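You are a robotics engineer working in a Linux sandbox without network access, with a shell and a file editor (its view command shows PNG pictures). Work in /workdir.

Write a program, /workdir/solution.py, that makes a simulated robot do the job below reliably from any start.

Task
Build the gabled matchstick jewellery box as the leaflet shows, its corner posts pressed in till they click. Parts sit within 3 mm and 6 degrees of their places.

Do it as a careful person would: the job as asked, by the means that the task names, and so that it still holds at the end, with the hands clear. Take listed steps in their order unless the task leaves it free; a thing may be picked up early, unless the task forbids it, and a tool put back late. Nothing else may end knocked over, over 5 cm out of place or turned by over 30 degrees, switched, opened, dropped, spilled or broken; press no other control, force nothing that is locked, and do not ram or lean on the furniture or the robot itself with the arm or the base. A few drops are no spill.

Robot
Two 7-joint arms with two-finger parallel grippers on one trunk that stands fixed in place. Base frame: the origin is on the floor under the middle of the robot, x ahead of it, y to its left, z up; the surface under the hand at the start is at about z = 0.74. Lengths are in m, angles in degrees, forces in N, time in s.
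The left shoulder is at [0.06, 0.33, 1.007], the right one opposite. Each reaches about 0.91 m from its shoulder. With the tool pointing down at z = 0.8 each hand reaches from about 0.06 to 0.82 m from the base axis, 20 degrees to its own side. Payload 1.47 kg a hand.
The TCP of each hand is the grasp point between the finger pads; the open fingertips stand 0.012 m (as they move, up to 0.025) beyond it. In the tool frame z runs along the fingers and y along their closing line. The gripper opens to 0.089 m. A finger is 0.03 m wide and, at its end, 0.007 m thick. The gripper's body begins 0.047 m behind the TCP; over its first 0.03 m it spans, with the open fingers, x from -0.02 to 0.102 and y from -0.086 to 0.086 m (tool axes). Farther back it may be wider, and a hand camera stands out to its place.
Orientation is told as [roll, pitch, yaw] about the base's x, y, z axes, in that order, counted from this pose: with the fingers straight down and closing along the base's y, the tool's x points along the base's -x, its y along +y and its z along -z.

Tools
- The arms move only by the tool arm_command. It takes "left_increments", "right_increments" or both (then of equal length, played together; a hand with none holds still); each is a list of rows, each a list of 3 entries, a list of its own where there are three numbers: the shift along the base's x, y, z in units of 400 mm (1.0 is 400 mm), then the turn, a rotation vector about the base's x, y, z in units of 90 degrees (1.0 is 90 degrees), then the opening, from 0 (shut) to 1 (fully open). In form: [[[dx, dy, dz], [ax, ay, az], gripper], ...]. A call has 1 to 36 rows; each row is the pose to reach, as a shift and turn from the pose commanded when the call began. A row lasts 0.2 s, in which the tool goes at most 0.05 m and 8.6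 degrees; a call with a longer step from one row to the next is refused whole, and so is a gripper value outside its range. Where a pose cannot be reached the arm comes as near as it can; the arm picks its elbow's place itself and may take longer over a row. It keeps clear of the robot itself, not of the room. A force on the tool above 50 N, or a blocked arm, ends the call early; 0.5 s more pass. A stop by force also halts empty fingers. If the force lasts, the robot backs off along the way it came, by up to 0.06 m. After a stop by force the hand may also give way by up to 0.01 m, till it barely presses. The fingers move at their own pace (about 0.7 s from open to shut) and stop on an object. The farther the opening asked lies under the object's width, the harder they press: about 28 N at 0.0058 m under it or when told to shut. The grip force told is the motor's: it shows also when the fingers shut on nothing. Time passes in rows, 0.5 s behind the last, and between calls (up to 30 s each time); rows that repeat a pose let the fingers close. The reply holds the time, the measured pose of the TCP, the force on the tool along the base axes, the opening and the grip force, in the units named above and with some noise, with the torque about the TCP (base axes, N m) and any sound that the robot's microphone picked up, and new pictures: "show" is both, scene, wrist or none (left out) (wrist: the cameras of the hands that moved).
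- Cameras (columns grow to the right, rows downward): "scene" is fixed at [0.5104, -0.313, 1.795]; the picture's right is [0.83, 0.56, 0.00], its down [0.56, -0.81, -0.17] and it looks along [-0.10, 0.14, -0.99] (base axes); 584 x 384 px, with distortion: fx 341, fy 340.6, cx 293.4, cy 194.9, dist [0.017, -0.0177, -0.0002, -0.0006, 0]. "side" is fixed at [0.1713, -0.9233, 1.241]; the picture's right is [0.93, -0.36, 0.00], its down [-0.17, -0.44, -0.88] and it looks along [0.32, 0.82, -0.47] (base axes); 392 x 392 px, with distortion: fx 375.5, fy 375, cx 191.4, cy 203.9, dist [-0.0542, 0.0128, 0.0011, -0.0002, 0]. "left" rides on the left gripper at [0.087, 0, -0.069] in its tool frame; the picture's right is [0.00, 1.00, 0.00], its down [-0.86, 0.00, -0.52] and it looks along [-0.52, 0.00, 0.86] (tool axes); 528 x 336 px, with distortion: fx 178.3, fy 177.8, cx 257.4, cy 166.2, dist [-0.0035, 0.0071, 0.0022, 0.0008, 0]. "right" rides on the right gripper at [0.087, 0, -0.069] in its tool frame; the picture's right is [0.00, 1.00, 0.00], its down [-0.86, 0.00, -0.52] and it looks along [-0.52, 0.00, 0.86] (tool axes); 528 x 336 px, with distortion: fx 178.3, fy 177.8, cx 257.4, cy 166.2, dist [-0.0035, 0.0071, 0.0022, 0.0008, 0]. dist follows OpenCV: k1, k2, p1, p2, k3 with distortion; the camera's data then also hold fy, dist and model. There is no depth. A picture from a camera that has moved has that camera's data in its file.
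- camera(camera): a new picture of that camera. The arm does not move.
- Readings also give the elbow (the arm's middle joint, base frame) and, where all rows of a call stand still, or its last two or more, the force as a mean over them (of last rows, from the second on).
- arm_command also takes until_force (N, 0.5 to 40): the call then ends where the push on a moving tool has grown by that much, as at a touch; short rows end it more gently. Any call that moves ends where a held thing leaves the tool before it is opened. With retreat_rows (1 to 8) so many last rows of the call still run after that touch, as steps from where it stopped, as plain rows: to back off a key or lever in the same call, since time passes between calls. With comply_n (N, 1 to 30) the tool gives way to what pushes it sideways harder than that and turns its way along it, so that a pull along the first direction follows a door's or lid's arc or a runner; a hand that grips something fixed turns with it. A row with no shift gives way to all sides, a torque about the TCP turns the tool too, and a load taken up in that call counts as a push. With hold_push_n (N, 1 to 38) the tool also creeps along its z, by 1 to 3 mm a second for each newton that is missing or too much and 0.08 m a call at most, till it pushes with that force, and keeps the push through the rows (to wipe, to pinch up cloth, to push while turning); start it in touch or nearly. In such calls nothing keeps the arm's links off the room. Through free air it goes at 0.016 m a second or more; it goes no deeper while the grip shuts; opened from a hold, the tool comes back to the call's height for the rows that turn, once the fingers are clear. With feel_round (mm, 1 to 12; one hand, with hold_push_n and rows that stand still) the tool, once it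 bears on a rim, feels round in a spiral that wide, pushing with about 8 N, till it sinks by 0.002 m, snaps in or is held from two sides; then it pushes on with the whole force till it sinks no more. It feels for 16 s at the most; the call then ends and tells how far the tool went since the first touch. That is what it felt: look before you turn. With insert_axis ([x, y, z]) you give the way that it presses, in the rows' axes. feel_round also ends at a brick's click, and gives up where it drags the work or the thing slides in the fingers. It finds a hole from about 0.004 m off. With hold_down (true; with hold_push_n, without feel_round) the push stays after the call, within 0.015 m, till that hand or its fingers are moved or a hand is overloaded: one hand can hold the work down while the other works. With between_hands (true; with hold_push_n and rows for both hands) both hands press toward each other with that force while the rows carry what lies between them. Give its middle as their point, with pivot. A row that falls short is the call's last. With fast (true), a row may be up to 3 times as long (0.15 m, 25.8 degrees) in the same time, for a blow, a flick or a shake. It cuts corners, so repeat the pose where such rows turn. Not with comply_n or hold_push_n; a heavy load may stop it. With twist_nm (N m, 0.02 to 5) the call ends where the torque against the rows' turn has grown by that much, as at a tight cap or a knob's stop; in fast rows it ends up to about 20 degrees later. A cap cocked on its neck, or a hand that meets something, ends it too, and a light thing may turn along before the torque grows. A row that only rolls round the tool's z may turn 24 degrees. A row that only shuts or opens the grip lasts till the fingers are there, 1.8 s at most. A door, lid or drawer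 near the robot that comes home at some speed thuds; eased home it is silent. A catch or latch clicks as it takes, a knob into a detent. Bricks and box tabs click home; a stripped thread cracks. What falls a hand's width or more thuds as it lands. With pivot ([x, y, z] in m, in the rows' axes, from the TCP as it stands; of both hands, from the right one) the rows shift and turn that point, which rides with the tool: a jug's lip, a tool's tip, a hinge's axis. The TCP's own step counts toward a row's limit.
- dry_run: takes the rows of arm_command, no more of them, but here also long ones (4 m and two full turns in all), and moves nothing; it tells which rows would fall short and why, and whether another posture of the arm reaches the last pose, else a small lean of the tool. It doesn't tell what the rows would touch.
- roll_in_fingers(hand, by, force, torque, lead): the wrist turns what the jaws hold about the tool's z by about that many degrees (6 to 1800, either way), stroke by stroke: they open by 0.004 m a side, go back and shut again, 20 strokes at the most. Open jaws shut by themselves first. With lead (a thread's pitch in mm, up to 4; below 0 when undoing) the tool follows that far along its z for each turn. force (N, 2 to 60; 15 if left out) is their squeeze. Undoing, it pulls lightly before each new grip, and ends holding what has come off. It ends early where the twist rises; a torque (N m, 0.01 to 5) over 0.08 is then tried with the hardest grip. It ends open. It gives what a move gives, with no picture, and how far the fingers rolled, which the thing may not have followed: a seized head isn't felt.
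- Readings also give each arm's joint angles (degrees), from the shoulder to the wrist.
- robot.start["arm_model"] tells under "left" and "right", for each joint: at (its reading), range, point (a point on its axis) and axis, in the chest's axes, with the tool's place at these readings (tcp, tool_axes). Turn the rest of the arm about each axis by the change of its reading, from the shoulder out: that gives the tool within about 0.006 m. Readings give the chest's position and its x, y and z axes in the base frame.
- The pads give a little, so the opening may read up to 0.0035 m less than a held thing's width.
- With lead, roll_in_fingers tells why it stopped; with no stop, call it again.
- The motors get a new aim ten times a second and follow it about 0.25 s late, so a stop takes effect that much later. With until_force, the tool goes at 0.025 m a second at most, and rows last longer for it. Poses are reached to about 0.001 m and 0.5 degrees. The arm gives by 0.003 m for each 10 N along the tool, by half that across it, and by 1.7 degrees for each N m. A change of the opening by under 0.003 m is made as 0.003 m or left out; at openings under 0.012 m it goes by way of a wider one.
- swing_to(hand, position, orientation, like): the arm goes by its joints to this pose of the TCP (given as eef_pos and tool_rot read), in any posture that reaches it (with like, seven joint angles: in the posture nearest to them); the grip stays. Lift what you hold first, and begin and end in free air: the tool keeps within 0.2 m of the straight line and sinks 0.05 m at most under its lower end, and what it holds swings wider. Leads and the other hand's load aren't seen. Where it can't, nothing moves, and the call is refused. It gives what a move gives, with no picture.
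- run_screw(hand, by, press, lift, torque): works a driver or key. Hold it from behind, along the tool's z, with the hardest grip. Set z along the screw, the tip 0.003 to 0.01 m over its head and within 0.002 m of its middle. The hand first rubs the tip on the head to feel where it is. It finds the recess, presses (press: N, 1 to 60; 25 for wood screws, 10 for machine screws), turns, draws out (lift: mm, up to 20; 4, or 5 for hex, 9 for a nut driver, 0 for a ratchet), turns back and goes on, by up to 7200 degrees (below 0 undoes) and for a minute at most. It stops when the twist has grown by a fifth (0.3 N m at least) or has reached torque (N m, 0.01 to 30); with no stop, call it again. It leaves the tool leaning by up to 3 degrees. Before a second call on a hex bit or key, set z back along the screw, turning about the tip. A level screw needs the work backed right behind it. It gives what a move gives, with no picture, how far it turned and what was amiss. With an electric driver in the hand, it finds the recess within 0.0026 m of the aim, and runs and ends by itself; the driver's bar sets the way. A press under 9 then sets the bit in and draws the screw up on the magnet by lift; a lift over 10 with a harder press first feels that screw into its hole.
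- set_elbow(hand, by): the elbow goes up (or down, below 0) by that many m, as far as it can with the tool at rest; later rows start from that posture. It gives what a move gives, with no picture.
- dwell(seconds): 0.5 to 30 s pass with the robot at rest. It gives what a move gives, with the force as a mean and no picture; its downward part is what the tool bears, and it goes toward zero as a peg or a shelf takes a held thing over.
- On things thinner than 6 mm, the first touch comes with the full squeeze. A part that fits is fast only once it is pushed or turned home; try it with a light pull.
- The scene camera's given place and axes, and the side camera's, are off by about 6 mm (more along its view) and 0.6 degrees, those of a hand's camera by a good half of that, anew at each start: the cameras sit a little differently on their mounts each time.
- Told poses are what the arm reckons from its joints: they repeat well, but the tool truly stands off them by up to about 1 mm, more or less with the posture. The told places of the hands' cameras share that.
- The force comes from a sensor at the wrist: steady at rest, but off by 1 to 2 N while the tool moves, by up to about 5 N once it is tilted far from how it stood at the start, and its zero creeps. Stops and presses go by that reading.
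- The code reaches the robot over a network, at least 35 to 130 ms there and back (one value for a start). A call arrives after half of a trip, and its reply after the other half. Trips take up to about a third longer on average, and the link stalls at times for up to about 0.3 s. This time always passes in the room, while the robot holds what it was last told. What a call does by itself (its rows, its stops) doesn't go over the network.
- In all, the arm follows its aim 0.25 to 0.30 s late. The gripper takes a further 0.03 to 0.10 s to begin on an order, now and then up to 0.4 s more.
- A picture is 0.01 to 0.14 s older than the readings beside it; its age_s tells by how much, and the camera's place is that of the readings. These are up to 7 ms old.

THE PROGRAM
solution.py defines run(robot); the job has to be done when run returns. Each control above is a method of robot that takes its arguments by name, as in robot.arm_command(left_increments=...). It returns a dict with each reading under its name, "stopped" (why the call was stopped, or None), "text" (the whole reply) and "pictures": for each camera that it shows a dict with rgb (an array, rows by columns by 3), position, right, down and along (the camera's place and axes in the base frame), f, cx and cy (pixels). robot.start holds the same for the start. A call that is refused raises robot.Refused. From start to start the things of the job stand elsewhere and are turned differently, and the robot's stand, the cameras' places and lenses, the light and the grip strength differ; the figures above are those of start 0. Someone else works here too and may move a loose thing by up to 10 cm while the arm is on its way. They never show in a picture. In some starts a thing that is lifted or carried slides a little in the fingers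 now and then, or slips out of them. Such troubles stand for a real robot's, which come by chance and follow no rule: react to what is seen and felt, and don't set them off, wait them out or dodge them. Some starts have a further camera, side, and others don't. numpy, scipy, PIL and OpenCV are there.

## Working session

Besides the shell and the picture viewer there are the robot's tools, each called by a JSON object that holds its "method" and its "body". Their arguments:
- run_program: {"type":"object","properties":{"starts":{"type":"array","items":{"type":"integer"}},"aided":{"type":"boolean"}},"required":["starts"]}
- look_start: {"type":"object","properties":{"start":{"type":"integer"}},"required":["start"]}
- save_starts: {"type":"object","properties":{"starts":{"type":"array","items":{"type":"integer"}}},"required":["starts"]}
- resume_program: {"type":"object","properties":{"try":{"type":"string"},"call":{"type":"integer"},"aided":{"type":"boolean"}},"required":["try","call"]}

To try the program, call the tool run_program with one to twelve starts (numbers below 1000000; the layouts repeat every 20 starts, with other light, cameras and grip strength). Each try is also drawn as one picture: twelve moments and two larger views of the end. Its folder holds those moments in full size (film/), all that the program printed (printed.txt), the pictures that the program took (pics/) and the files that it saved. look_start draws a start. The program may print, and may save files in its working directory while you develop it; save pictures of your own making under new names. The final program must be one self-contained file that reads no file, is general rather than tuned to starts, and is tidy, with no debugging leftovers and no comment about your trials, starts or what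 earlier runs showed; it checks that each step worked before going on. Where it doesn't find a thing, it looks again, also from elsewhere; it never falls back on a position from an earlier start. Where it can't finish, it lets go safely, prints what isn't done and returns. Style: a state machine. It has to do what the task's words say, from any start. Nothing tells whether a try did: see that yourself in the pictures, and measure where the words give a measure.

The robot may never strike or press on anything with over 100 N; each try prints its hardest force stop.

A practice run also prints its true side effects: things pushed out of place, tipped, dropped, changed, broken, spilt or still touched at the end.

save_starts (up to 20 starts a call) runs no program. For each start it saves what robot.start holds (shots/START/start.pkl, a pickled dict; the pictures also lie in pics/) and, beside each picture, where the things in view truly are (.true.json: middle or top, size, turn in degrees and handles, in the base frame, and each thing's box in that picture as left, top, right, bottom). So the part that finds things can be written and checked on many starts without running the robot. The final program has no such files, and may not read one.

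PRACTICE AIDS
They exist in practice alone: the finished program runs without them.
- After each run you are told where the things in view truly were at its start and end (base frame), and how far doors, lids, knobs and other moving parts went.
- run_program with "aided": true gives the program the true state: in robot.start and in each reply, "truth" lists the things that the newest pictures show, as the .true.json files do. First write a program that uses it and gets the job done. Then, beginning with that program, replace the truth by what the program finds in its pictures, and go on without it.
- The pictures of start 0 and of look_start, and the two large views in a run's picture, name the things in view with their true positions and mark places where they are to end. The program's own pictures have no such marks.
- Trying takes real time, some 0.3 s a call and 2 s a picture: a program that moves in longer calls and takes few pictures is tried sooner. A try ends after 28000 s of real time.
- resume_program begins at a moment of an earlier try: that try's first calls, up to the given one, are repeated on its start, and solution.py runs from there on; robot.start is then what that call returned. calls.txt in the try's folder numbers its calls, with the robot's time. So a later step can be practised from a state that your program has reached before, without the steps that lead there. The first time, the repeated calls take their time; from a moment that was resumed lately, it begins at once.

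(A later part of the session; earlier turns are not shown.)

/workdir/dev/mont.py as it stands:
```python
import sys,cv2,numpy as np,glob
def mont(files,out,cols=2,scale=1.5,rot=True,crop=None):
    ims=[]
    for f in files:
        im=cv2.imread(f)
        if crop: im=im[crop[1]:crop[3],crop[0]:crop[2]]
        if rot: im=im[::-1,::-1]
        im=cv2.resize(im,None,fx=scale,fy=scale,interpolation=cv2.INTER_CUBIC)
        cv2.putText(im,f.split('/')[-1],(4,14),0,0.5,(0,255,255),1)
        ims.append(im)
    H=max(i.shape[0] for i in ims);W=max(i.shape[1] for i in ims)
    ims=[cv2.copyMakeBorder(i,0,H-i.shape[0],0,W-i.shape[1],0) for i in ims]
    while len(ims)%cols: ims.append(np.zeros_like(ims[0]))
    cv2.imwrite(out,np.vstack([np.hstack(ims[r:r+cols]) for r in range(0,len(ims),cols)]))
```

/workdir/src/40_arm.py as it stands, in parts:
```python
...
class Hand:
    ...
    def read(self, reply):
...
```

{"method": "run_program", "body": {"starts": [0], "aided": true}}

```text
start 0: the program ran to its end; ended at 237 s after 137 calls; force stops 1, the hardest at 51 N; side effects: house post3 on the floor; picture: runs/008_start0/film.png
truly, at the start (base frame, m): ring cushion middle [0.393, -0.268, 0.763], turned 94.0 degrees; earring dish middle [0.375, -0.364, 0.763], turned -22.0 degrees; earring dish middle [0.34, -0.436, 0.763], turned 144.0 degrees; long wall middle [0.627, 0.145, 0.788], turned -90.0 degrees; long wall middle [0.58, 0.145, 0.788], turned -90.0 degrees; end wall middle [0.533, 0.2, 0.788], turned -90.0 degrees; end wall middle [0.533, 0.09, 0.788], turned -90.0 degrees; lid board middle [0.412, -0.125, 0.769], turned -90.0 degrees; gable end middle [0.432, 0.15, 0.778], turned -90.0 degrees; gable end middle [0.484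, 0.15, 0.778], turned 90.0 degrees; roof panel middle [0.487, -0.35, 0.762], turned -90.0 degrees; roof panel middle [0.599, -0.35, 0.762], turned 90.0 degrees; ridge middle [0.562, -0.493, 0.769], turned 0.0 degrees; finial middle [0.327, -0.501, 0.752], turned -144.0 degrees; finial middle [0.416, -0.445, 0.762], turned -168.0 degrees; corner post middle [0.373, 0.245, 0.794], turned -90.0 degrees
truly, at the end (base frame, m): ring cushion middle [0.392, -0.267, 0.763], turned 94.0 degrees; earring dish middle [0.375, -0.363, 0.763], turned -22.0 degrees; earring dish middle [0.34, -0.436, 0.763], turned 144.0 degrees; long wall middle [0.627, 0.145, 0.788], turned -90.0 degrees; long wall middle [0.58, 0.145, 0.788], turned -90.0 degrees; end wall middle [0.533, 0.2, 0.788], turned -90.0 degrees; end wall middle [0.533, 0.09, 0.788], turned -90.0 degrees; lid board middle [0.412, -0.125, 0.769], turned -90.0 degrees; gable end middle [0.432, 0.15, 0.778], turned -90.0 degrees; gable end middle [0.484, 0.15, 0.778], turned 90.0 degrees; roof panel middle [0.487, -0.35, 0.762], turned -90.0 degrees; roof panel middle [0.599, -0.35, 0.762], turned 90.0 degrees; ridge middle [0.563, -0.492, 0.769], turned 0.0 degrees; finial middle [0.327, -0.501, 0.752], turned -144.0 degrees; finial middle [0.416, -0.445, 0.763], turned -164.0 degrees; corner post middle [0.373, 0.245, 0.794], turned -90.0 degrees
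  
show 180 0 t=156.1 pos [ 450.5 -105.2 1130.4] err [ 0.5  0.2 -0.4  0.1 -0.1  0. ] F [-0.1  0.1 -0.3] w 6.8 sq 28.1 [ 41.   -4.1 -10.6  94.6  -0.7  89.5  30.5]  
back t=168.4 pos [ 562.1 -492.6  789.7] err [ 0.1 -0.4  0.3 -0.2  0.  -0.1] F [-0.2  0.  -0.3] w 6.8 sq 27.7   
shut t=175.4 pos [ 483.3 -350.   782.9] err [-0.7  0.   0.1 -0.1  0.1 -0.1] F [-0.2  0.  -0.1] w 24.1 sq 28.2   ['left_mean force: [2.77, -0.58, -0.66]', 'right_mean force: [-0.17, 0.17, -0.1]']
lifted t=177.4 pos [ 483.8 -350.1  900.1] err [-0.2  0.1 -0.1 -0.2 -0.  -0. ] F [ 0.   0.  -0.4] w 24.1 sq 28.2   
show 180 0 t=184.3 pos [ 450.9 -100.2 1130.7] err [ 0.9  0.2 -0.7 -0.1  0.2 -0.1] F [-0.1 -0.5  0. ] w 24.1 sq 28.4 [ 52.1  -3.9 -20.4  94.1  -1.5  89.5  31.6]  
show 270 0 t=188.3 pos [ 450.  -100.3 1130.5] err [-0.3  0.  -0.5 -0.2  0.1  0.2] F [-0.2  0.1  0.2] w 24.1 sq 27.5 [ 60.   -4.4 -27.8  94.4  -2.1  89.2 -57.6]  
show 270 60 t=192.4 pos [ 450.6 -126.8 1115.8] err [ 0.28  0.6  -1.11  0.06  0.1  -0.15] F [ 1.7  0.1 -0.2] w 24.1 sq 27.8 [ 65.5 -30.9 -52.  128.8  39.7  59.9 -93.3]  
back t=204.1 pos [ 483.7 -350.1  783.4] err [-0.3  0.1  0.6  0.2  0.1 -0. ] F [ 0.1  0.1 -0.4] w 24.1 sq 28.1   
shut t=212.7 pos [ 412.1 -125.1  859. ] err [-0.1  0.  -0.   0.   0.   0. ] F [ 0.   0.  -0.1] w 0.0 sq 22.4   ['left_mean force: [2.74, -0.47, -0.75]', 'right_mean force: [-0.03, -0.06, -0.17]']
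lifted t=214.1 pos [ 412.4 -125.1  899.8] err [-0.1  0.4  0.2 -0.  -0.   0.1] F [ 0.   0.1 -0.1] w 0.0 sq 22.9   
show 270 0 t=219.4 pos [ 449.6 -130.  1143.6] err [ 0.  -0.4  0.4 -0.2 -0.   0.1] F [0.2 0.1 0.2] w 0.0 sq 22.9 [ 54.1  -6.8 -24.5  94.7  -2.9  91.4 -60.3]  
show 180 0 t=223.4 pos [ 450.1 -130.4 1143.1] err [ 0.1  0.4  0.9 -0.1 -0.1 -0.2] F [ 0.3  0.  -0.3] w 0.0 sq 22.7 [ 45.8  -6.2 -17.2  94.4  -1.9  91.7  28.5]  
show 270 65 t=227.8 pos [ 450.3 -170.9 1117.5] err [-1.42  0.3  -0.46 -0.15 -0.2  -0.21] F [2.1 0.1 0.4] w 0.0 sq 22.4 [ 83.4 -62.8 -64.6 131.9   5.3  52.6 -71.1]  
back t=234.0 pos [ 425.  -120.8  928.2] err [0. 0. 0. 0. 0. 0.] F [-0.2 -0.5  1.2] w 0.0 sq 22.8  stopped in row 2 (right hand): the force on the tool changed by as much as was asked (hand on the other arm); the commanded pose now lies on the row's line, as far along as the tool got ['stops so far: 1, the hardest at 51 N', "stopped in row 2 (right hand): the force on the tool changed by as much as was asked (hand on the other arm); the commanded pose now lies on the row's line, as far along as the tool got"]
```

```bash
cd /workdir && cut -c1-330 runs/008_start0/printed.txt | head -42; ls runs/008_start0/pics | grep png | tr '\n' ' '
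```

```text
  ik [  5.05 -26.31   0.   136.63  -0.    69.68   5.03] [ True] [44.37]
swing t=3.6 pos [399.7 300.  999.8] err [-0.3  0.   0.2  0.1  0.2 -0.1] F [-0.1 -0.1  0.1] w 88.9 sq 0.0 [  6.3 -26.5  -1.  136.9  -0.6  69.5   5.7]  
  ik [  5.03 -26.38  -0.   136.67   0.01  69.7    5.05] [ True] [44.33]
swing t=7.3 pos [ 399.7 -300.4 1000.2] err [-0.3  0.4 -0.2 -0.1  0.1  0.1] F [ 0.  -0.1 -0.1] w 88.9 sq 0.1 [  4.7 -26.5   0.3 136.7   0.1  69.7   5. ]  
shut t=13.5 pos [372.7  94.9 837.8] err [ 0.1  0.3  0.2 -0.1 -0.2 -0.1] F [-0.1  0.1  0.1] w 18.0 sq 27.3   ['left_mean force: [-0.06, 0.12, 0.03]', 'right_mean force: [0.05, -0.03, -0.41]']
lifted t=15.4 pos [372.7  94.8 950.7] err [ 0.2  0.3 -0.7 -0.1 -0.2 -0.2] F [ 0.   0.  -0.3] w 18.0 sq 28.2   
  ik [  21.18   18.52    0.12  131.64  113.38   88.39 -152.39] [ True] [22.61]
swing t=21.2 pos [450.1  62.9 986.1] err [-0.17  0.1  -0.19  0.11 -0.   -0.16] F [3.3 0.1 0.7] w 88.9 sq 0.1 [  19.5   18.6    1.9  131.5  113.    88.  -152.7]  
show 90 0 t=23.6 pos [ 450.2   25.  1143.5] err [ 0.  -0.2  0.5  0.   0.   0. ] F [ 0.1 -0.1 -0.3] w 18.0 sq 28.3 [ 32.2   5.8   6.4  80.9  -0.6  93.3 -51.5]  
show 135 0 t=26.4 pos [ 449.7   24.1 1144.1] err [ 0.42  0.85 -0.1   0.1   0.1   0.2 ] F [ 0.  -0.2  0.2] w 18.0 sq 27.7 [33.   5.8  5.6 80.9 -0.6 93.2 -6.6]  
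show 90 50 t=29.8 pos [ 449.8   89.6 1114. ] err [-0.16  0.2  -0.2   0.05 -0.1   0.13] F [ 2.1 -0.4 -1.5] w 18.0 sq 28.3 [ 33.  -17.4 -19.2 123.4  47.   66.8 -93.1]  
back t=35.3 pos [375.4  93.6 946.6] err [0. 0. 0. 0. 0. 0.] F [-0.1  0.2  0.4] w 18.0 sq 28.2  stopped in row 2 (left hand): the force on the tool changed by as much as was asked (hand on the other arm); the commanded pose now lies on the row's line, as far along as the tool got ["stopped in row 2 (left hand): the force on the t
  ik [  5.03 -26.38  -0.   136.67   0.01  69.7    5.05] [ True] [44.33]
swing t=44.2 pos [ 399.9 -300.6 1000.6] err [-0.1  0.6 -0.6  0.1  0.1  0.2] F [-0.1  0.2 -0.2] w 88.9 sq 0.2 [  4.7 -26.5   0.1 136.6   0.2  69.7   4.9]  
  ik [  21.6    12.56    0.1   132.21  113.45   86.08 -147.51] [ True] [27.49]
swing t=48.0 pos [ 450.5  -62.6 1026.2] err [-0.02 -0.5  -0.47 -0.18 -0.1  -0.28] F [ 2.5 -0.6 -0.9] w 40.0 sq 0.1 [  19.6   12.6    2.1  132.   113.    85.8 -147.3]  
shut t=52.7 pos [ 415.7 -445.1  780.5] err [-0.3  0.1  0.5  0.1 -0.1  0. ] F [-0.1  0.1 -0.2] w 15.5 sq 27.6   ['left_mean force: [2.54, -0.66, -0.86]', 'right_mean force: [-0.03, 0.08, -0.09]']
lifted t=54.6 pos [ 415.9 -445.2  900.2] err [-0.1  0.2 -0.2  0.1 -0.1  0. ] F [-0.1  0.1  0.1] w 15.5 sq 27.6   
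show 270 0 t=60.3 pos [ 449.9  -34.7 1125. ] err [ 0.3 -0.1  0.  -0.2 -0.   0.1] F [-0.2  0.   0. ] w 15.5 sq 28.0 [ 29.4   3.3   8.2  87.1  -0.6  89.4 -52.4]  
show 270 70 t=63.7 pos [ 450.2  -58.4 1108.4] err [-0.11  0.2   0.14 -0.01  0.   -0.03] F [2.  0.  0.1] w 15.5 sq 27.6 [  25.2  -14.   -14.6  130.1   73.    70.2 -112. ]  
back t=74.8 pos [ 415.3 -444.9  781.5] err [-0.7 -0.1  0.5  0.   0.  -0. ] F [0.1 0.1 0.1] w 15.5 sq 27.9   
shut t=82.4 pos [ 374.8 -364.3  788.1] err [-0.35 -0.07 -0.1   0.1  -0.1   0.2 ] F [0.1 0.2 0.1] w 33.8 sq 27.9   ['left_mean force: [2.8, -0.69, -0.97]', 'right_mean force: [0.09, 0.19, 0.15]']
lifted t=84.4 pos [ 374.3 -364.2  900.3] err [-0.45 -0.57 -0.3   0.1  -0.2   0.2 ] F [-0.1  0.2 -0.4] w 33.8 sq 27.8   
show 270 0 t=89.1 pos [ 449.4  -55.2 1136.5] err [-0.2 -0.6 -0.5 -0.1  0.2 -0.1] F [0.1 0.  0.6] w 33.8 sq 27.8 [ 28.7   1.3   6.5  87.5  -0.1  91.  -54.8]  
show 180 0 t=93.2 pos [ 449.7  -55.  1135.8] err [-0.3  0.   0.2  0.1  0.   0.1] F [ 0.2  0.3 -0.3] w 33.8 sq 28.2 [28.1  1.5  7.2 87.4 -0.1 91.1 35.4]  
show 270 60 t=97.6 pos [ 449.7  -86.6 1118.3] err [ 0.05 -0.3  -0.52 -0.16  0.1   0.15] F [ 1.8  0.2 -0.1] w 33.8 sq 27.9 [ 52.4 -21.6 -37.7 127.6  51.9  62.1 -97.7]  
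back t=107.3 pos [ 375.  -364.   788.5] err [ 0.   0.   0.5  0.1  0.2 -0.1] F [ 0.2  0.1 -0.1] w 33.8 sq 27.8   
shut t=114.5 pos [ 393.1 -268.2  785.7] err [-0.21  0.09  0.3   0.1  -0.1   0.  ] F [-0.1  0.2  0. ] w 50.0 sq 27.6   ['left_mean force: [2.77, -0.67, -0.69]', 'right_mean force: [-0.02, 0.24, 0.15]']
lifted t=116.5 pos [ 392.9 -267.9  899.9] err [ 0.11 -0.09  0.1   0.2  -0.2   0.1 ] F [ 0.1  0.2 -0.3] w 50.0 sq 27.5   
show 270 0 t=121.4 pos [ 449.8  -55.6 1135.2] err [-0.6 -0.2 -0.2 -0.1  0.1  0. ] F [0.  0.1 0. ] w 50.0 sq 28.0 [ 49.9   1.3 -15.   87.8   0.3  90.8 -55.1]  
show 270 60 t=125.4 pos [ 449.4  -85.3 1117.1] err [-0.34 -0.6   0.21 -0.11  0.2  -0.05] F [ 1.6  0.  -0.4] w 50.0 sq 27.4 [ 52.7 -21.6 -37.9 127.8  52.1  61.9 -98.1]  
back t=134.8 pos [ 392.5 -268.1  786.6] err [-0.06 -0.51  0.4   0.1  -0.2   0.  ] F [ 0.1  0.  -0.3] w 50.0 sq 27.5   
shut t=143.3 pos [ 561.  -492.5  788.8] err [-1.  -0.5  0.2 -0.  -0.2 -0.2] F [ 0.   0.1 -0.1] w 6.8 sq 27.9   ['left_mean force: [2.71, -0.46, -0.77]', 'right_mean force: [-0.02, 0.0, 0.1]']
lifted t=145.2 pos [ 561.7 -493.   900. ] err [-0.3  0.   0.  -0.1 -0.1 -0. ] F [ 0.1  0.1 -0.1] w 6.8 sq 28.1   
show 270 0 t=151.1 pos [ 449.9 -104.9 1130. ] err [ 0.1 -0.1  0.   0.1  0.1  0.1] F [ 0.   0.  -0.3] w 6.8 sq 28.0 [ 47.   -4.4 -16.1  94.8  -1.   89.4 -59. ]  
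show 180 0 t=156.1 pos [ 450.5 -105.2 1130.4] err [ 0.5  0.2 -0.4  0.1 -0.1  0. ] F [-0.1  0.1 -0.3] w 6.8 sq 28.1 [ 41.   -4.1 -10.6  94.6  -0.7  89.5  30.5]  
back t=168.4 pos [ 562.1 -492.6  789.7] err [ 0.1 -0.4  0.3 -0.2  0.  -0.1] F [-0.2  0.  -0.3] w 6.8 sq 27.7   
shut t=175.4 pos [ 483.3 -350.   782.9] err [-0.7  0.   0.1 -0.1  0.1 -0.1] F [-0.2  0.  -0.1] w 24.1 sq 28.2   ['left_mean force: [2.77, -0.58, -0.66]', 'right_mean force: [-0.17, 0.17, -0.1]']
lifted t=177.4 pos [ 483.8 -350.1  900.1] err [-0.2  0.1 -0.1 -0.2 -0.  -0. ] F [ 0.   0.  -0.4] w 24.1 sq 28.2   
show 180 0 t=184.3 pos [ 450.9 -100.2 1130.7] err [ 0.9  0.2 -0.7 -0.1  0.2 -0.1] F [-0.1 -0.5  0. ] w 24.1 sq 28.4 [ 52.1  -3.9 -20.4  94.1  -1.5  89.5  31.6]  
show 270 0 t=188.3 pos [ 450.  -100.3 1130.5] err [-0.3  0.  -0.5 -0.2  0.1  0.2] F [-0.2  0.1  0.2] w 24.1 sq 27.5 [ 60.   -4.4 -27.8  94.4  -2.1  89.2 -57.6]  
show 270 60 t=192.4 pos [ 450.6 -126.8 1115.8] err [ 0.28  0.6  -1.11  0.06  0.1  -0.15] F [ 1.7  0.1 -0.2] w 24.1 sq 27.8 [ 65.5 -30.9 -52.  128.8  39.7  59.9 -93.3]  
000_left.png 000_right.png 000_scene.png 000_side.png 008_left.png 015_right.png 019_right.png 022_right.png 038_right.png 044_left.png 048_left.png 060_right.png 066_left.png 070_left.png 074_left.png 085_right.png 091_left.png 094_left.png 106_right.png 112_left.png 115_left.png 126_right.png 132_left.png 135_left.png 139_left.png 149_right.png 155_left.png 158_left.png 161_left.png 
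```

View /workdir/runs/008_start0/film.png

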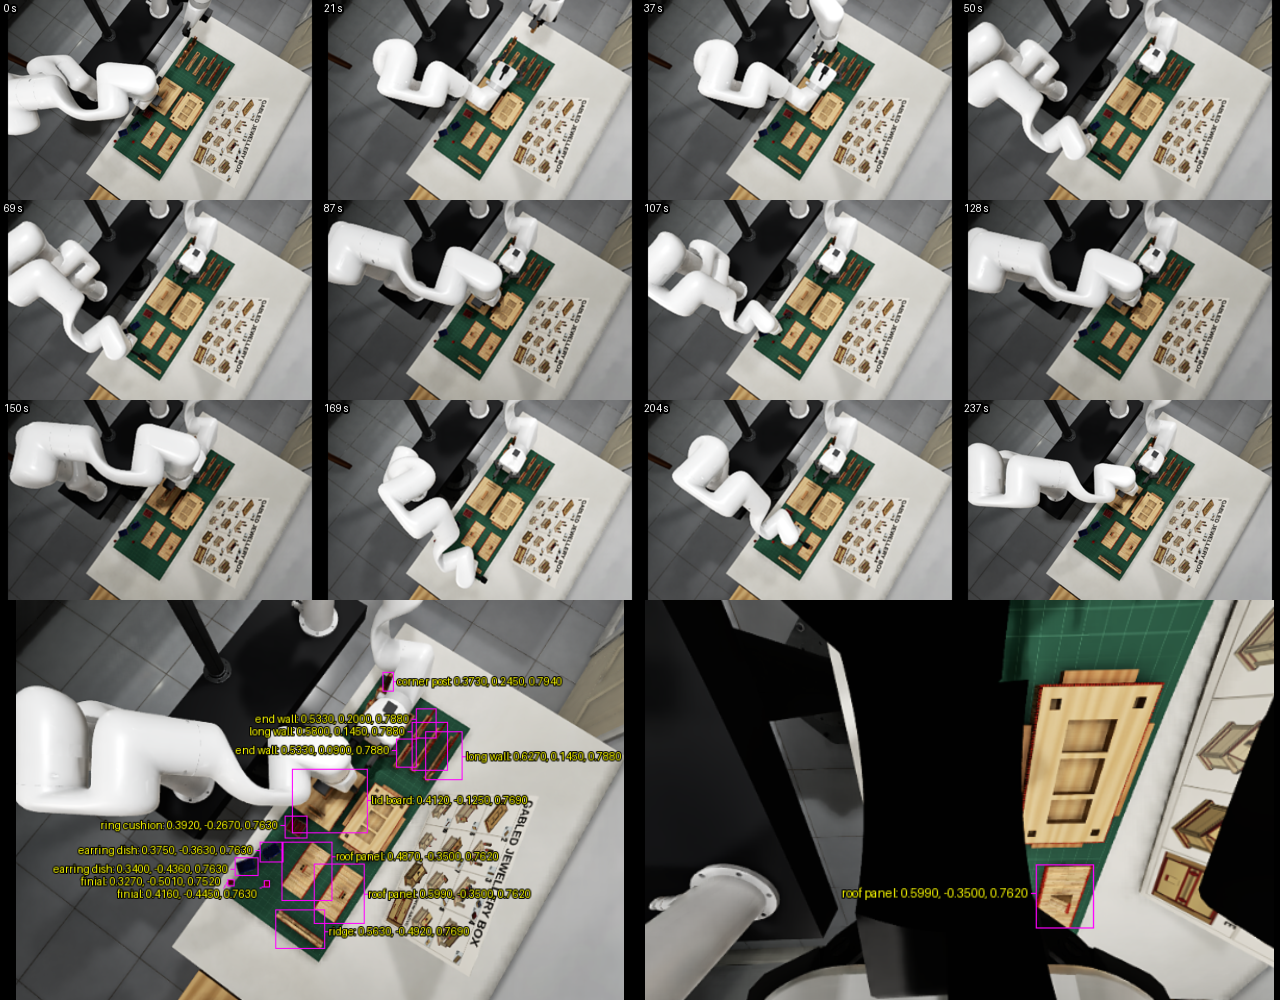

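```bash
cd /workdir && python - <<'E'
exec(open('dev/mont.py').read())
d='runs/008_start0/pics/'
mont([d+f for f in ['015_right.png','019_right.png','022_right.png','044_left.png','048_left.png','066_left.png','070_left.png','074_left.png','091_left.png']],'v/a.png',3,2.4,rot=False,crop=(150,0,370,200))
mont([d+f for f in ['094_left.png','112_left.png','115_left.png','132_left.png','135_left.png','139_left.png']],'v/b.png',2,2.4,rot=False,crop=(100,20,420,200))
E
```

```text
(no output)
```

View /workdir/v/a.png

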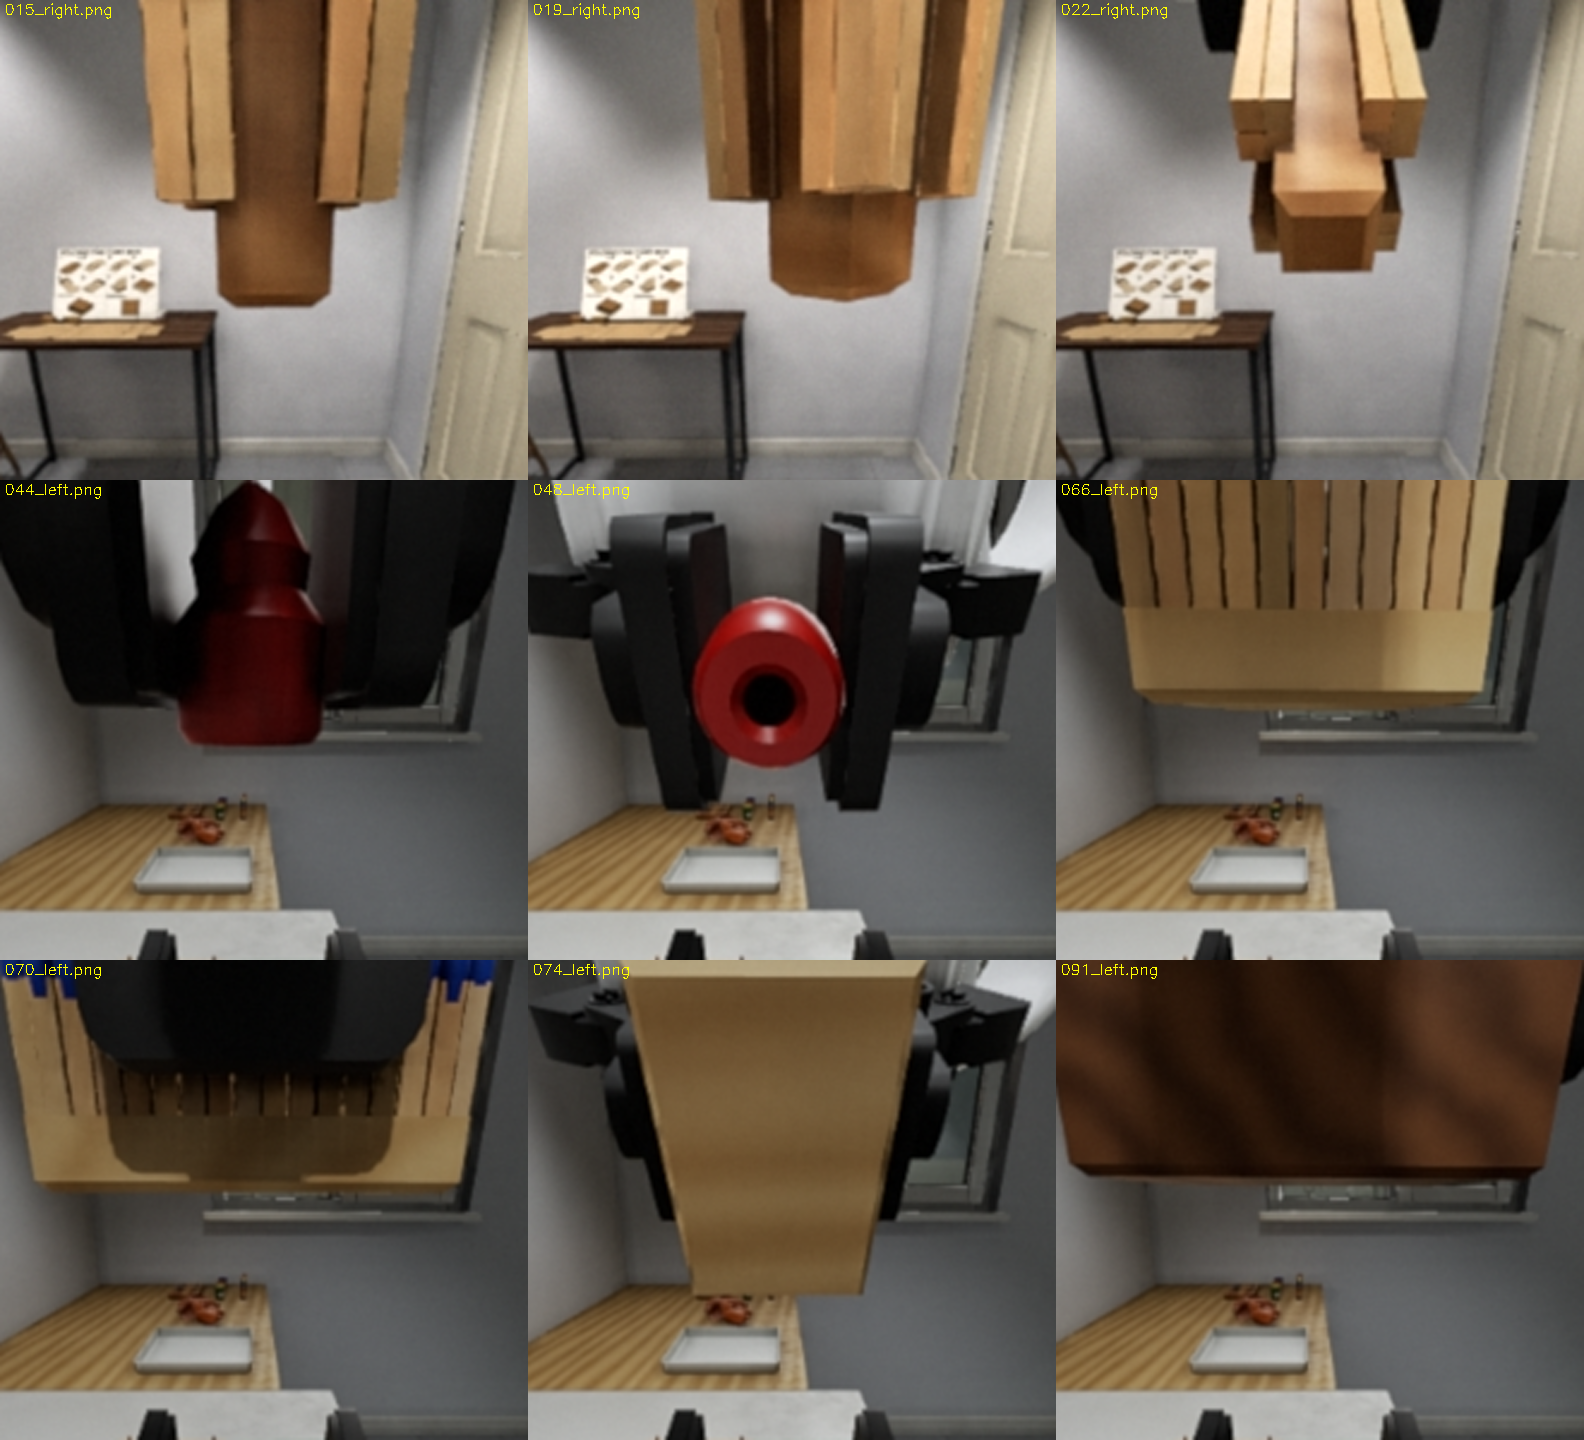

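View /workdir/v/b.png

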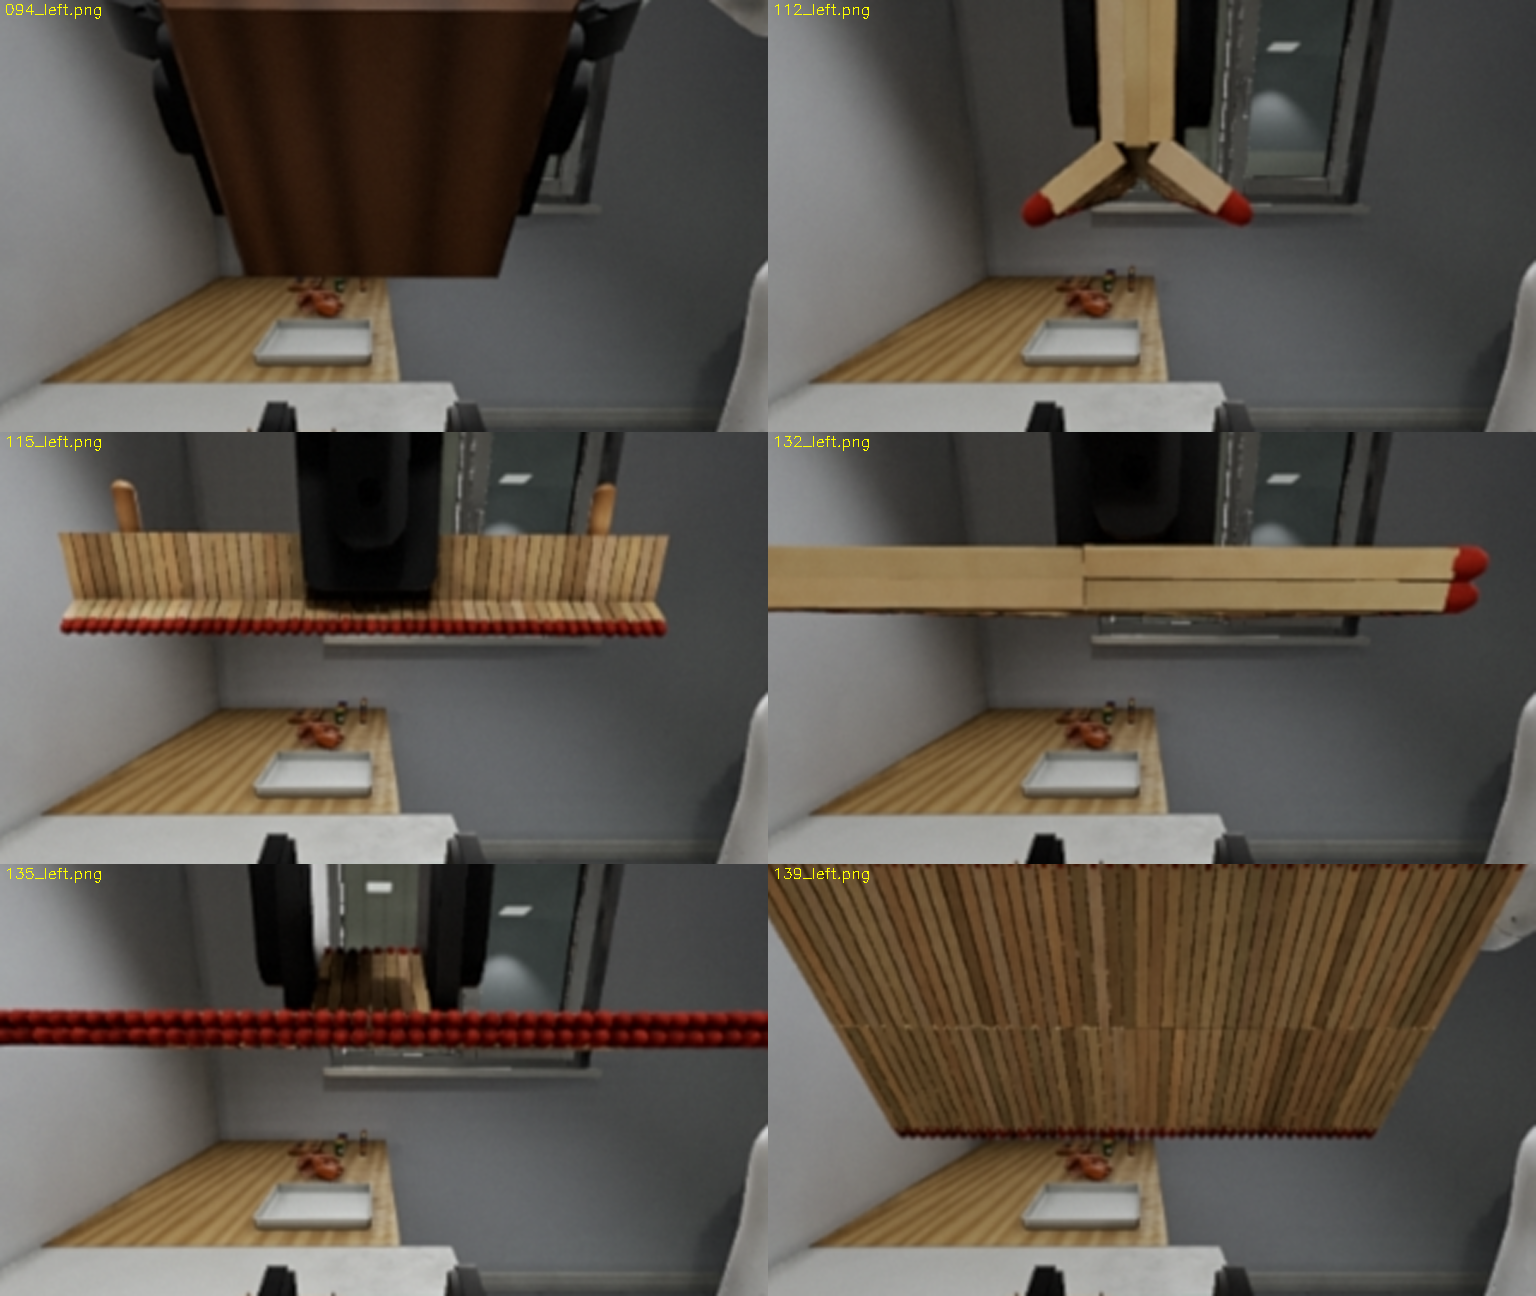

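```bash
cd /workdir && sed -n 1,64p runs/007_start0/printed.txt | cut -c1-150; grep -n "" runs/006_start0/printed.txt | tail -22 | cut -c1-420
```

```text
  ik [  5.05 -26.31   0.   136.63  -0.    69.68   5.03] [ True] [44.37]
swing t=3.6 pos [399.8 300.2 999.6] err [-0.2 -0.2  0.4 -0.3 -0.1 -0.2] F [ 0.   0.  -0.1] w 88.9 sq 0.0 [  5.8 -26.3  -0.8 136.7  -0.1  69.7   5.2]  
  ik [  5.03 -26.38  -0.   136.67   0.01  69.7    5.05] [ True] [44.33]
swing t=7.3 pos [ 400.1 -299.9  999.8] err [ 0.1 -0.1  0.2  0.   0.   0. ] F [ 0.   0.  -0.1] w 88.9 sq 0.0 [  5.7 -26.3  -0.6 136.6  -0.2  69.7   5.3
  ik [ 20.16  13.72  -0.   111.2    0.01  55.09   0.18] [ True] [69.8]
swing t=8.9 pos [ 549.4 -149.2  899.7] err [-0.29 -0.96  0.3  -0.1   0.   -0.1 ] F [-0.4  0.2 -0.3] w 88.9 sq 0.1 [ 19.7  13.8   0.6 111.2  -0.3  55. 
axis 0
[[  0.25   0.2   -0.3   -0.3   -0.06  -0.13  -0.    19.6   13.7    0.6  111.3   -0.2   54.9    0.3 ]
 [  0.5    0.1   -0.3   -0.3   -0.06  -0.13  -0.    19.6   13.7    0.6  111.3   -0.2   54.9    0.3 ]
 [  0.75   0.1   -0.3   -0.3   -0.06  -0.13  -0.    19.6   13.7    0.6  111.3   -0.2   54.9    0.3 ]
 [  1.     0.8    0.3   -0.5   -0.06  -0.13  -0.    19.6   13.9    0.6  111.    -0.2   55.     0.4 ]
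 [  1.25   0.9    0.2   -0.4   -0.06  -0.13  -0.    19.6   13.9    0.6  111.1   -0.2   55.     0.4 ]
 [  1.5    0.9    0.2   -0.4   -0.06  -0.13  -0.    19.6   13.9    0.6  111.1   -0.2   55.     0.4 ]
 [  1.75   0.9    0.2   -0.4   -0.06  -0.13  -0.    19.6   13.9    0.6  111.1   -0.2   55.     0.4 ]
 [  2.     0.9    0.2   -0.4   -0.06  -0.13  -0.    19.6   13.9    0.6  111.1   -0.2   55.     0.4 ]
 [  2.25   2.4   -0.2   -0.4   -0.06  -0.13  -0.    19.6   14.1    0.6  110.7   -0.2   55.1    0.3 ]
 [  2.5    2.2   -0.1   -0.3   -0.06  -0.13  -0.    19.6   14.1    0.6  110.8   -0.2   55.     0.3 ]
 [  2.75   2.2   -0.1   -0.3   -0.06  -0.13  -0.    19.6   14.1    0.6  110.8   -0.2   55.     0.3 ]
 [  3.     2.2   -0.1   -0.3   -0.06  -0.13  -0.    19.6   14.1    0.6  110.8   -0.2   55.     0.3 ]
 [  2.75   2.2   -0.1   -0.3   -0.06  -0.13  -0.    19.6   14.1    0.6  110.8   -0.2   55.     0.3 ]
 [  2.5    2.3   -0.1   -0.3   -0.06  -0.13  -0.    19.6   14.1    0.6  110.8   -0.2   55.     0.3 ]
 [  2.25   2.2   -0.1   -0.3   -0.06  -0.13  -0.    19.6   14.1    0.6  110.8   -0.2   55.     0.3 ]
 [  2.     2.2   -0.1   -0.3   -0.06  -0.13  -0.    19.6   14.1    0.6  110.8   -0.2   55.     0.3 ]
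 [  1.75   0.8    0.4   -0.4   -0.06  -0.13  -0.    19.6   13.9    0.6  111.1   -0.2   55.     0.4 ]
 [  1.5    1.     0.3   -0.5   -0.06  -0.13  -0.    19.6   13.9    0.6  111.1   -0.2   55.     0.3 ]]
axis 1
[[  0.25  -0.5    0.3   -0.5   -0.06  -0.13  -0.    19.6   13.9    0.6  111.1   -0.2   55.     0.3 ]
 [  0.5   -0.5    0.3   -0.5   -0.06  -0.13  -0.    19.6   13.9    0.6  111.1   -0.2   55.     0.3 ]
 [  0.75  -0.5    0.3   -0.5   -0.06  -0.13  -0.    19.6   13.9    0.6  111.1   -0.2   55.     0.3 ]
 [  1.    -0.5    0.3   -0.5   -0.06  -0.13  -0.    19.6   13.9    0.6  111.1   -0.2   55.     0.4 ]
 [  1.25   0.2    0.8   -0.3   -0.06  -0.13  -0.    19.6   14.1    0.6  110.8   -0.2   55.     0.4 ]
 [  1.5   -0.4    1.6   -0.3   -0.06  -0.13  -0.    19.7   14.     0.7  110.9   -0.3   55.     0.5 ]
 [  1.75  -0.4    1.5   -0.2   -0.06  -0.13  -0.    19.7   14.     0.6  110.9   -0.3   55.     0.5 ]
 [  2.    -0.4    1.5   -0.3   -0.06  -0.13  -0.    19.7   14.     0.6  110.9   -0.3   55.     0.5 ]
 [  2.25  -0.4    1.5   -0.3   -0.06  -0.13  -0.    19.7   14.     0.6  110.9   -0.3   55.     0.5 ]
 [  2.5   -0.4    1.5   -0.3   -0.06  -0.13  -0.    19.7   14.     0.6  110.9   -0.3   55.     0.5 ]
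 [  2.75  -0.4    1.5   -0.3   -0.06  -0.13  -0.    19.7   14.     0.6  110.9   -0.3   55.     0.5 ]
 [  3.    -0.1    2.5   -0.3   -0.06  -0.13  -0.    19.8   14.1    0.7  110.7   -0.3   55.     0.6 ]
 [  2.75  -0.4    1.7   -0.5   -0.06  -0.13  -0.    19.7   14.     0.7  110.9   -0.3   55.     0.5 ]
 [  2.5   -0.4    1.8   -0.5   -0.06  -0.13  -0.    19.7   14.     0.7  110.9   -0.3   55.     0.5 ]
 [  2.25  -0.4    1.8   -0.5   -0.06  -0.13  -0.    19.7   14.     0.7  110.9   -0.3   55.     0.5 ]
 [  2.    -0.4    1.8   -0.5   -0.06  -0.13  -0.    19.7   14.     0.7  110.9   -0.3   55.     0.5 ]
 [  1.75  -0.4    1.8   -0.5   -0.06  -0.13  -0.    19.7   14.     0.7  110.9   -0.3   55.     0.5 ]
 [  1.5   -0.4    1.8   -0.5   -0.06  -0.13  -0.    19.7   14.     0.7  110.9   -0.3   55.     0.5 ]]
axis 2
[[  0.25  -0.4    0.3   -0.5   -0.06  -0.13  -0.    19.7   14.     0.7  110.9   -0.3   55.     0.5 ]
 [  0.5   -0.2    0.2    0.7   -0.06  -0.13  -0.    19.7   13.9    0.7  110.8   -0.3   55.1    0.5 ]
 [  0.75  -0.3    0.2    0.5   -0.06  -0.13  -0.    19.7   13.9    0.7  110.8   -0.3   55.1    0.5 ]
 [  1.    -0.3    0.2    0.5   -0.06  -0.13  -0.    19.7   13.9    0.7  110.8   -0.3   55.1    0.5 ]
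 [  1.25  -0.3    0.2    0.5   -0.06  -0.13  -0.    19.7   13.9    0.7  110.8   -0.3   55.1    0.5 ]
 [  1.5   -0.3    0.2    0.5   -0.06  -0.13  -0.    19.7   13.9    0.7  110.8   -0.3   55.1    0.5 ]
 [  1.75  -0.4    0.     1.8   -0.06  -0.13  -0.    19.7   13.9    0.7  110.7   -0.3   55.3    0.5 ]
 [  2.    -0.5    0.     1.6   -0.06  -0.13  -0.    19.7   13.9    0.7  110.7   -0.3   55.3    0.5 ]
 [  2.25  -0.5    0.     1.6   -0.06  -0.13  -0.    19.7   13.9    0.7  110.7   -0.3   55.3    0.5 ]
 [  2.5   -0.5    0.     1.6   -0.06  -0.13  -0.    19.7   13.9    0.7  110.7   -0.3   55.3    0.5 ]
 [  2.75  -0.5    0.     1.6   -0.06  -0.13  -0.    19.7   13.9    0.7  110.7   -0.3   55.3    0.5 ]
 [  3.    -0.4    0.2    2.9   -0.06  -0.13  -0.    19.7   13.8    0.7  110.6   -0.3   55.4    0.5 ]
 [  2.75  -0.5    0.2    2.7   -0.06  -0.13  -0.    19.7   13.8    0.7  110.6   -0.3   55.4    0.5 ]
 [  2.5   -0.5    0.2    2.7   -0.06  -0.13  -0.    19.7   13.8    0.7  110.6   -0.3   55.4    0.5 ]
 [  2.25  -0.3    0.3    1.4   -0.06  -0.13  -0.    19.7   13.9    0.7  110.7   -0.3   55.3    0.5 ]
 [  2.    -0.2    0.3    1.6   -0.06  -0.13  -0.    19.7   13.9    0.7  110.7   -0.3   55.3    0.5 ]
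 [  1.75  -0.2    0.3    1.6   -0.06  -0.13  -0.    19.7   13.9    0.7  110.7   -0.3   55.3    0.5 ]
 [  1.5   -0.2    0.3    1.6   -0.06  -0.13  -0.    19.7   13.9    0.7  110.7   -0.3   55.3    0.5 ]]
  ik [  5.03 -26.38  -0.   136.67   0.01  69.7    5.05] [ True] [44.33]
28:  ik [-10.94 -11.77   0.06 130.24  57.84  84.06  60.23] [ True] [50.76]
29:swing t=37.9 pos [ 450.1 -200.2 1050.8] err [-0.58 -0.1  -0.58  0.1  -0.1   0.  ] F [1.8 0.  0. ] w 88.9 sq 0.0 [ -9.3 -11.8  -1.5 130.2  57.8  83.8  60.4]  
30:  ik [ 34.71  -0.25   0.   111.77  -0.    68.47 -55.31] [ True] [69.23]
31:swing t=40.8 pos [ 450.    60.  1000.1] err [ 0.   0.  -0.1  0.1 -0.2 -0.3] F [ 0.   0.  -0.2] w 88.9 sq 0.1 [ 25.4  -0.2   9.3 111.7  -0.2  68.6 -54.8]  
32:open 60 t=42.7 pos [ 450.3   61.6 1000. ] err [-1.6 -0.3  0.   0.1 -0.2  0.2] F [-0.1 -0.1 -0.2] w 60.1 sq 0.1   ['left_mean force: [0.03, -0.03, -0.18]', 'right_mean force: [1.74, 0.04, 0.02]']
33:open 40 t=44.6 pos [ 450.3   61.6 1000.1] err [-1.6 -0.3 -0.1  0.1 -0.2  0.2] F [ 0.  -0.1 -0.3] w 40.0 sq 0.0   ['left_mean force: [0.01, -0.06, -0.22]', 'right_mean force: [1.74, 0.04, 0.01]']
34:open 20 t=46.4 pos [ 450.3   61.6 1000. ] err [-1.6 -0.3  0.   0.1 -0.2  0.2] F [ 0.   0.  -0.3] w 20.2 sq 0.0   ['left_mean force: [0.0, -0.06, -0.24]', 'right_mean force: [1.72, 0.04, 0.01]']
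35:open 0 t=48.3 pos [ 450.3   61.6 1000. ] err [-1.6 -0.3  0.   0.1 -0.2  0.2] F [ 0.  -0.1 -0.2] w 0.0 sq 22.8   ['left_mean force: [-0.01, -0.03, -0.23]', 'right_mean force: [1.73, 0.01, 0.0]']
36:  ik [ 34.71  -0.25   0.   111.78  -0.    68.47  34.69] [ True] [69.22]
37:swing t=54.2 pos [ 449.4   59.9 1000.1] err [-0.6  0.1 -0.1  0.1  0.1  0.2] F [-0.1  0.  -0.1] w 88.9 sq 0.1 [ 24.7  -0.4  10.1 111.9  -0.1  68.4  34.6]  
38:at post t=60.5 pos [373.4  94.9 837.8] err [ 0.1 -0.4  0.2  0.1 -0.1  0. ] F [-0.1 -0.2  0.1] w 39.6 sq 0.0   
39:shut t=61.9 pos [372.7  95.  837.8] err [ 0.   0.3  0.2  0.1 -0.1  0.1] F [-0.3  0.1 -0.1] w 18.0 sq 28.0   ['left_mean force: [-0.14, 0.02, -0.2]', 'right_mean force: [1.78, 0.02, 0.09]']
40:lift t=63.8 pos [372.6  94.6 867.9] err [ 0.4  0.4  0.1  0.2 -0.1  0.1] F [ 0.   0.2 -0.5] w 18.0 sq 28.0   
41:obs t=68.3 pos [ 450.6  -30.3 1029.8] err [ 0.33 -0.6  -0.15  0.13 -0.1  -0.1 ] F [ 1.8 -0.1  0.1] w 88.9 sq 0.1   
42:  ik [ 22.2   -8.43   0.03 146.49  27.38  20.84 133.36] [ True] [34.51]
43:swing t=71.4 pos [ 480.  -150.   900.1] err [-0.04  0.   -0.09 -0.1  -0.2  -0.  ] F [ 0.3  0.1 -0.3] w 88.9 sq 0.1 [ 21.5  -8.4   0.8 146.5  28.4  20.8 132.4]  
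44:over t=74.0 pos [526.  -44.5 901.1] err [-0.5  0.5 -1.1  0.2 -0.1  0.1] F [-0.2  0.  -0.4] w 18.0 sq 28.1   
45:hover t=75.8 pos [526.6 -44.3 858. ] err [-0.7 -0.1  0.   0.1 -0.1  0.1] F [-0.1  0.  -0.4] w 18.0 sq 28.1   
46:touch t=77.8 pos [526.5 -45.5 852.6] err [0. 0. 0. 0. 0. 0.] F [ 0.3 -0.1  0. ] w 18.0 sq 27.9  stopped in row 6 (left hand): the force on the tool changed by as much as was asked; the commanded pose now lies on the row's line, as far along as the tool got ["stopped in row 6 (left hand): the force on the tool changed by as much as was asked; the commanded pose now lies on the row's line, as far along as the tool g
47:feel t=95.2 pos [529.8 -45.2 850.9] err [-0.3  -3.29  1.71 -0.3   0.3   1.3 ] F [-3.9  1.4  9.4] w 18.0 sq 27.8   ['left_mean force: [-1.21, 0.27, 7.62]', 'right_mean force: [0.35, 0.15, -0.23]', 'the left tool went since the first touch: [0.0027, 0.0004, -0.0017]']
48:after t=96.4 pos [529.8 -45.2 850.9] err [-0.3  -3.29  1.71 -0.3   0.3   1.3 ] F [-3.8  1.2  9.2] w 18.0 sq 28.1   ['left_mean force: [-3.84, 1.25, 9.2]', 'right_mean force: [0.3, 0.15, -0.16]']
49:open t=98.1 pos [529.7 -45.1 850.8] err [-0.1  0.1  0.1 -0.1 -0.   0. ] F [ 0.   0.  -0.2] w 40.3 sq 0.0   ['left_mean force: [-0.1, 0.12, 0.02]', 'right_mean force: [0.32, 0.15, -0.15]']
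```

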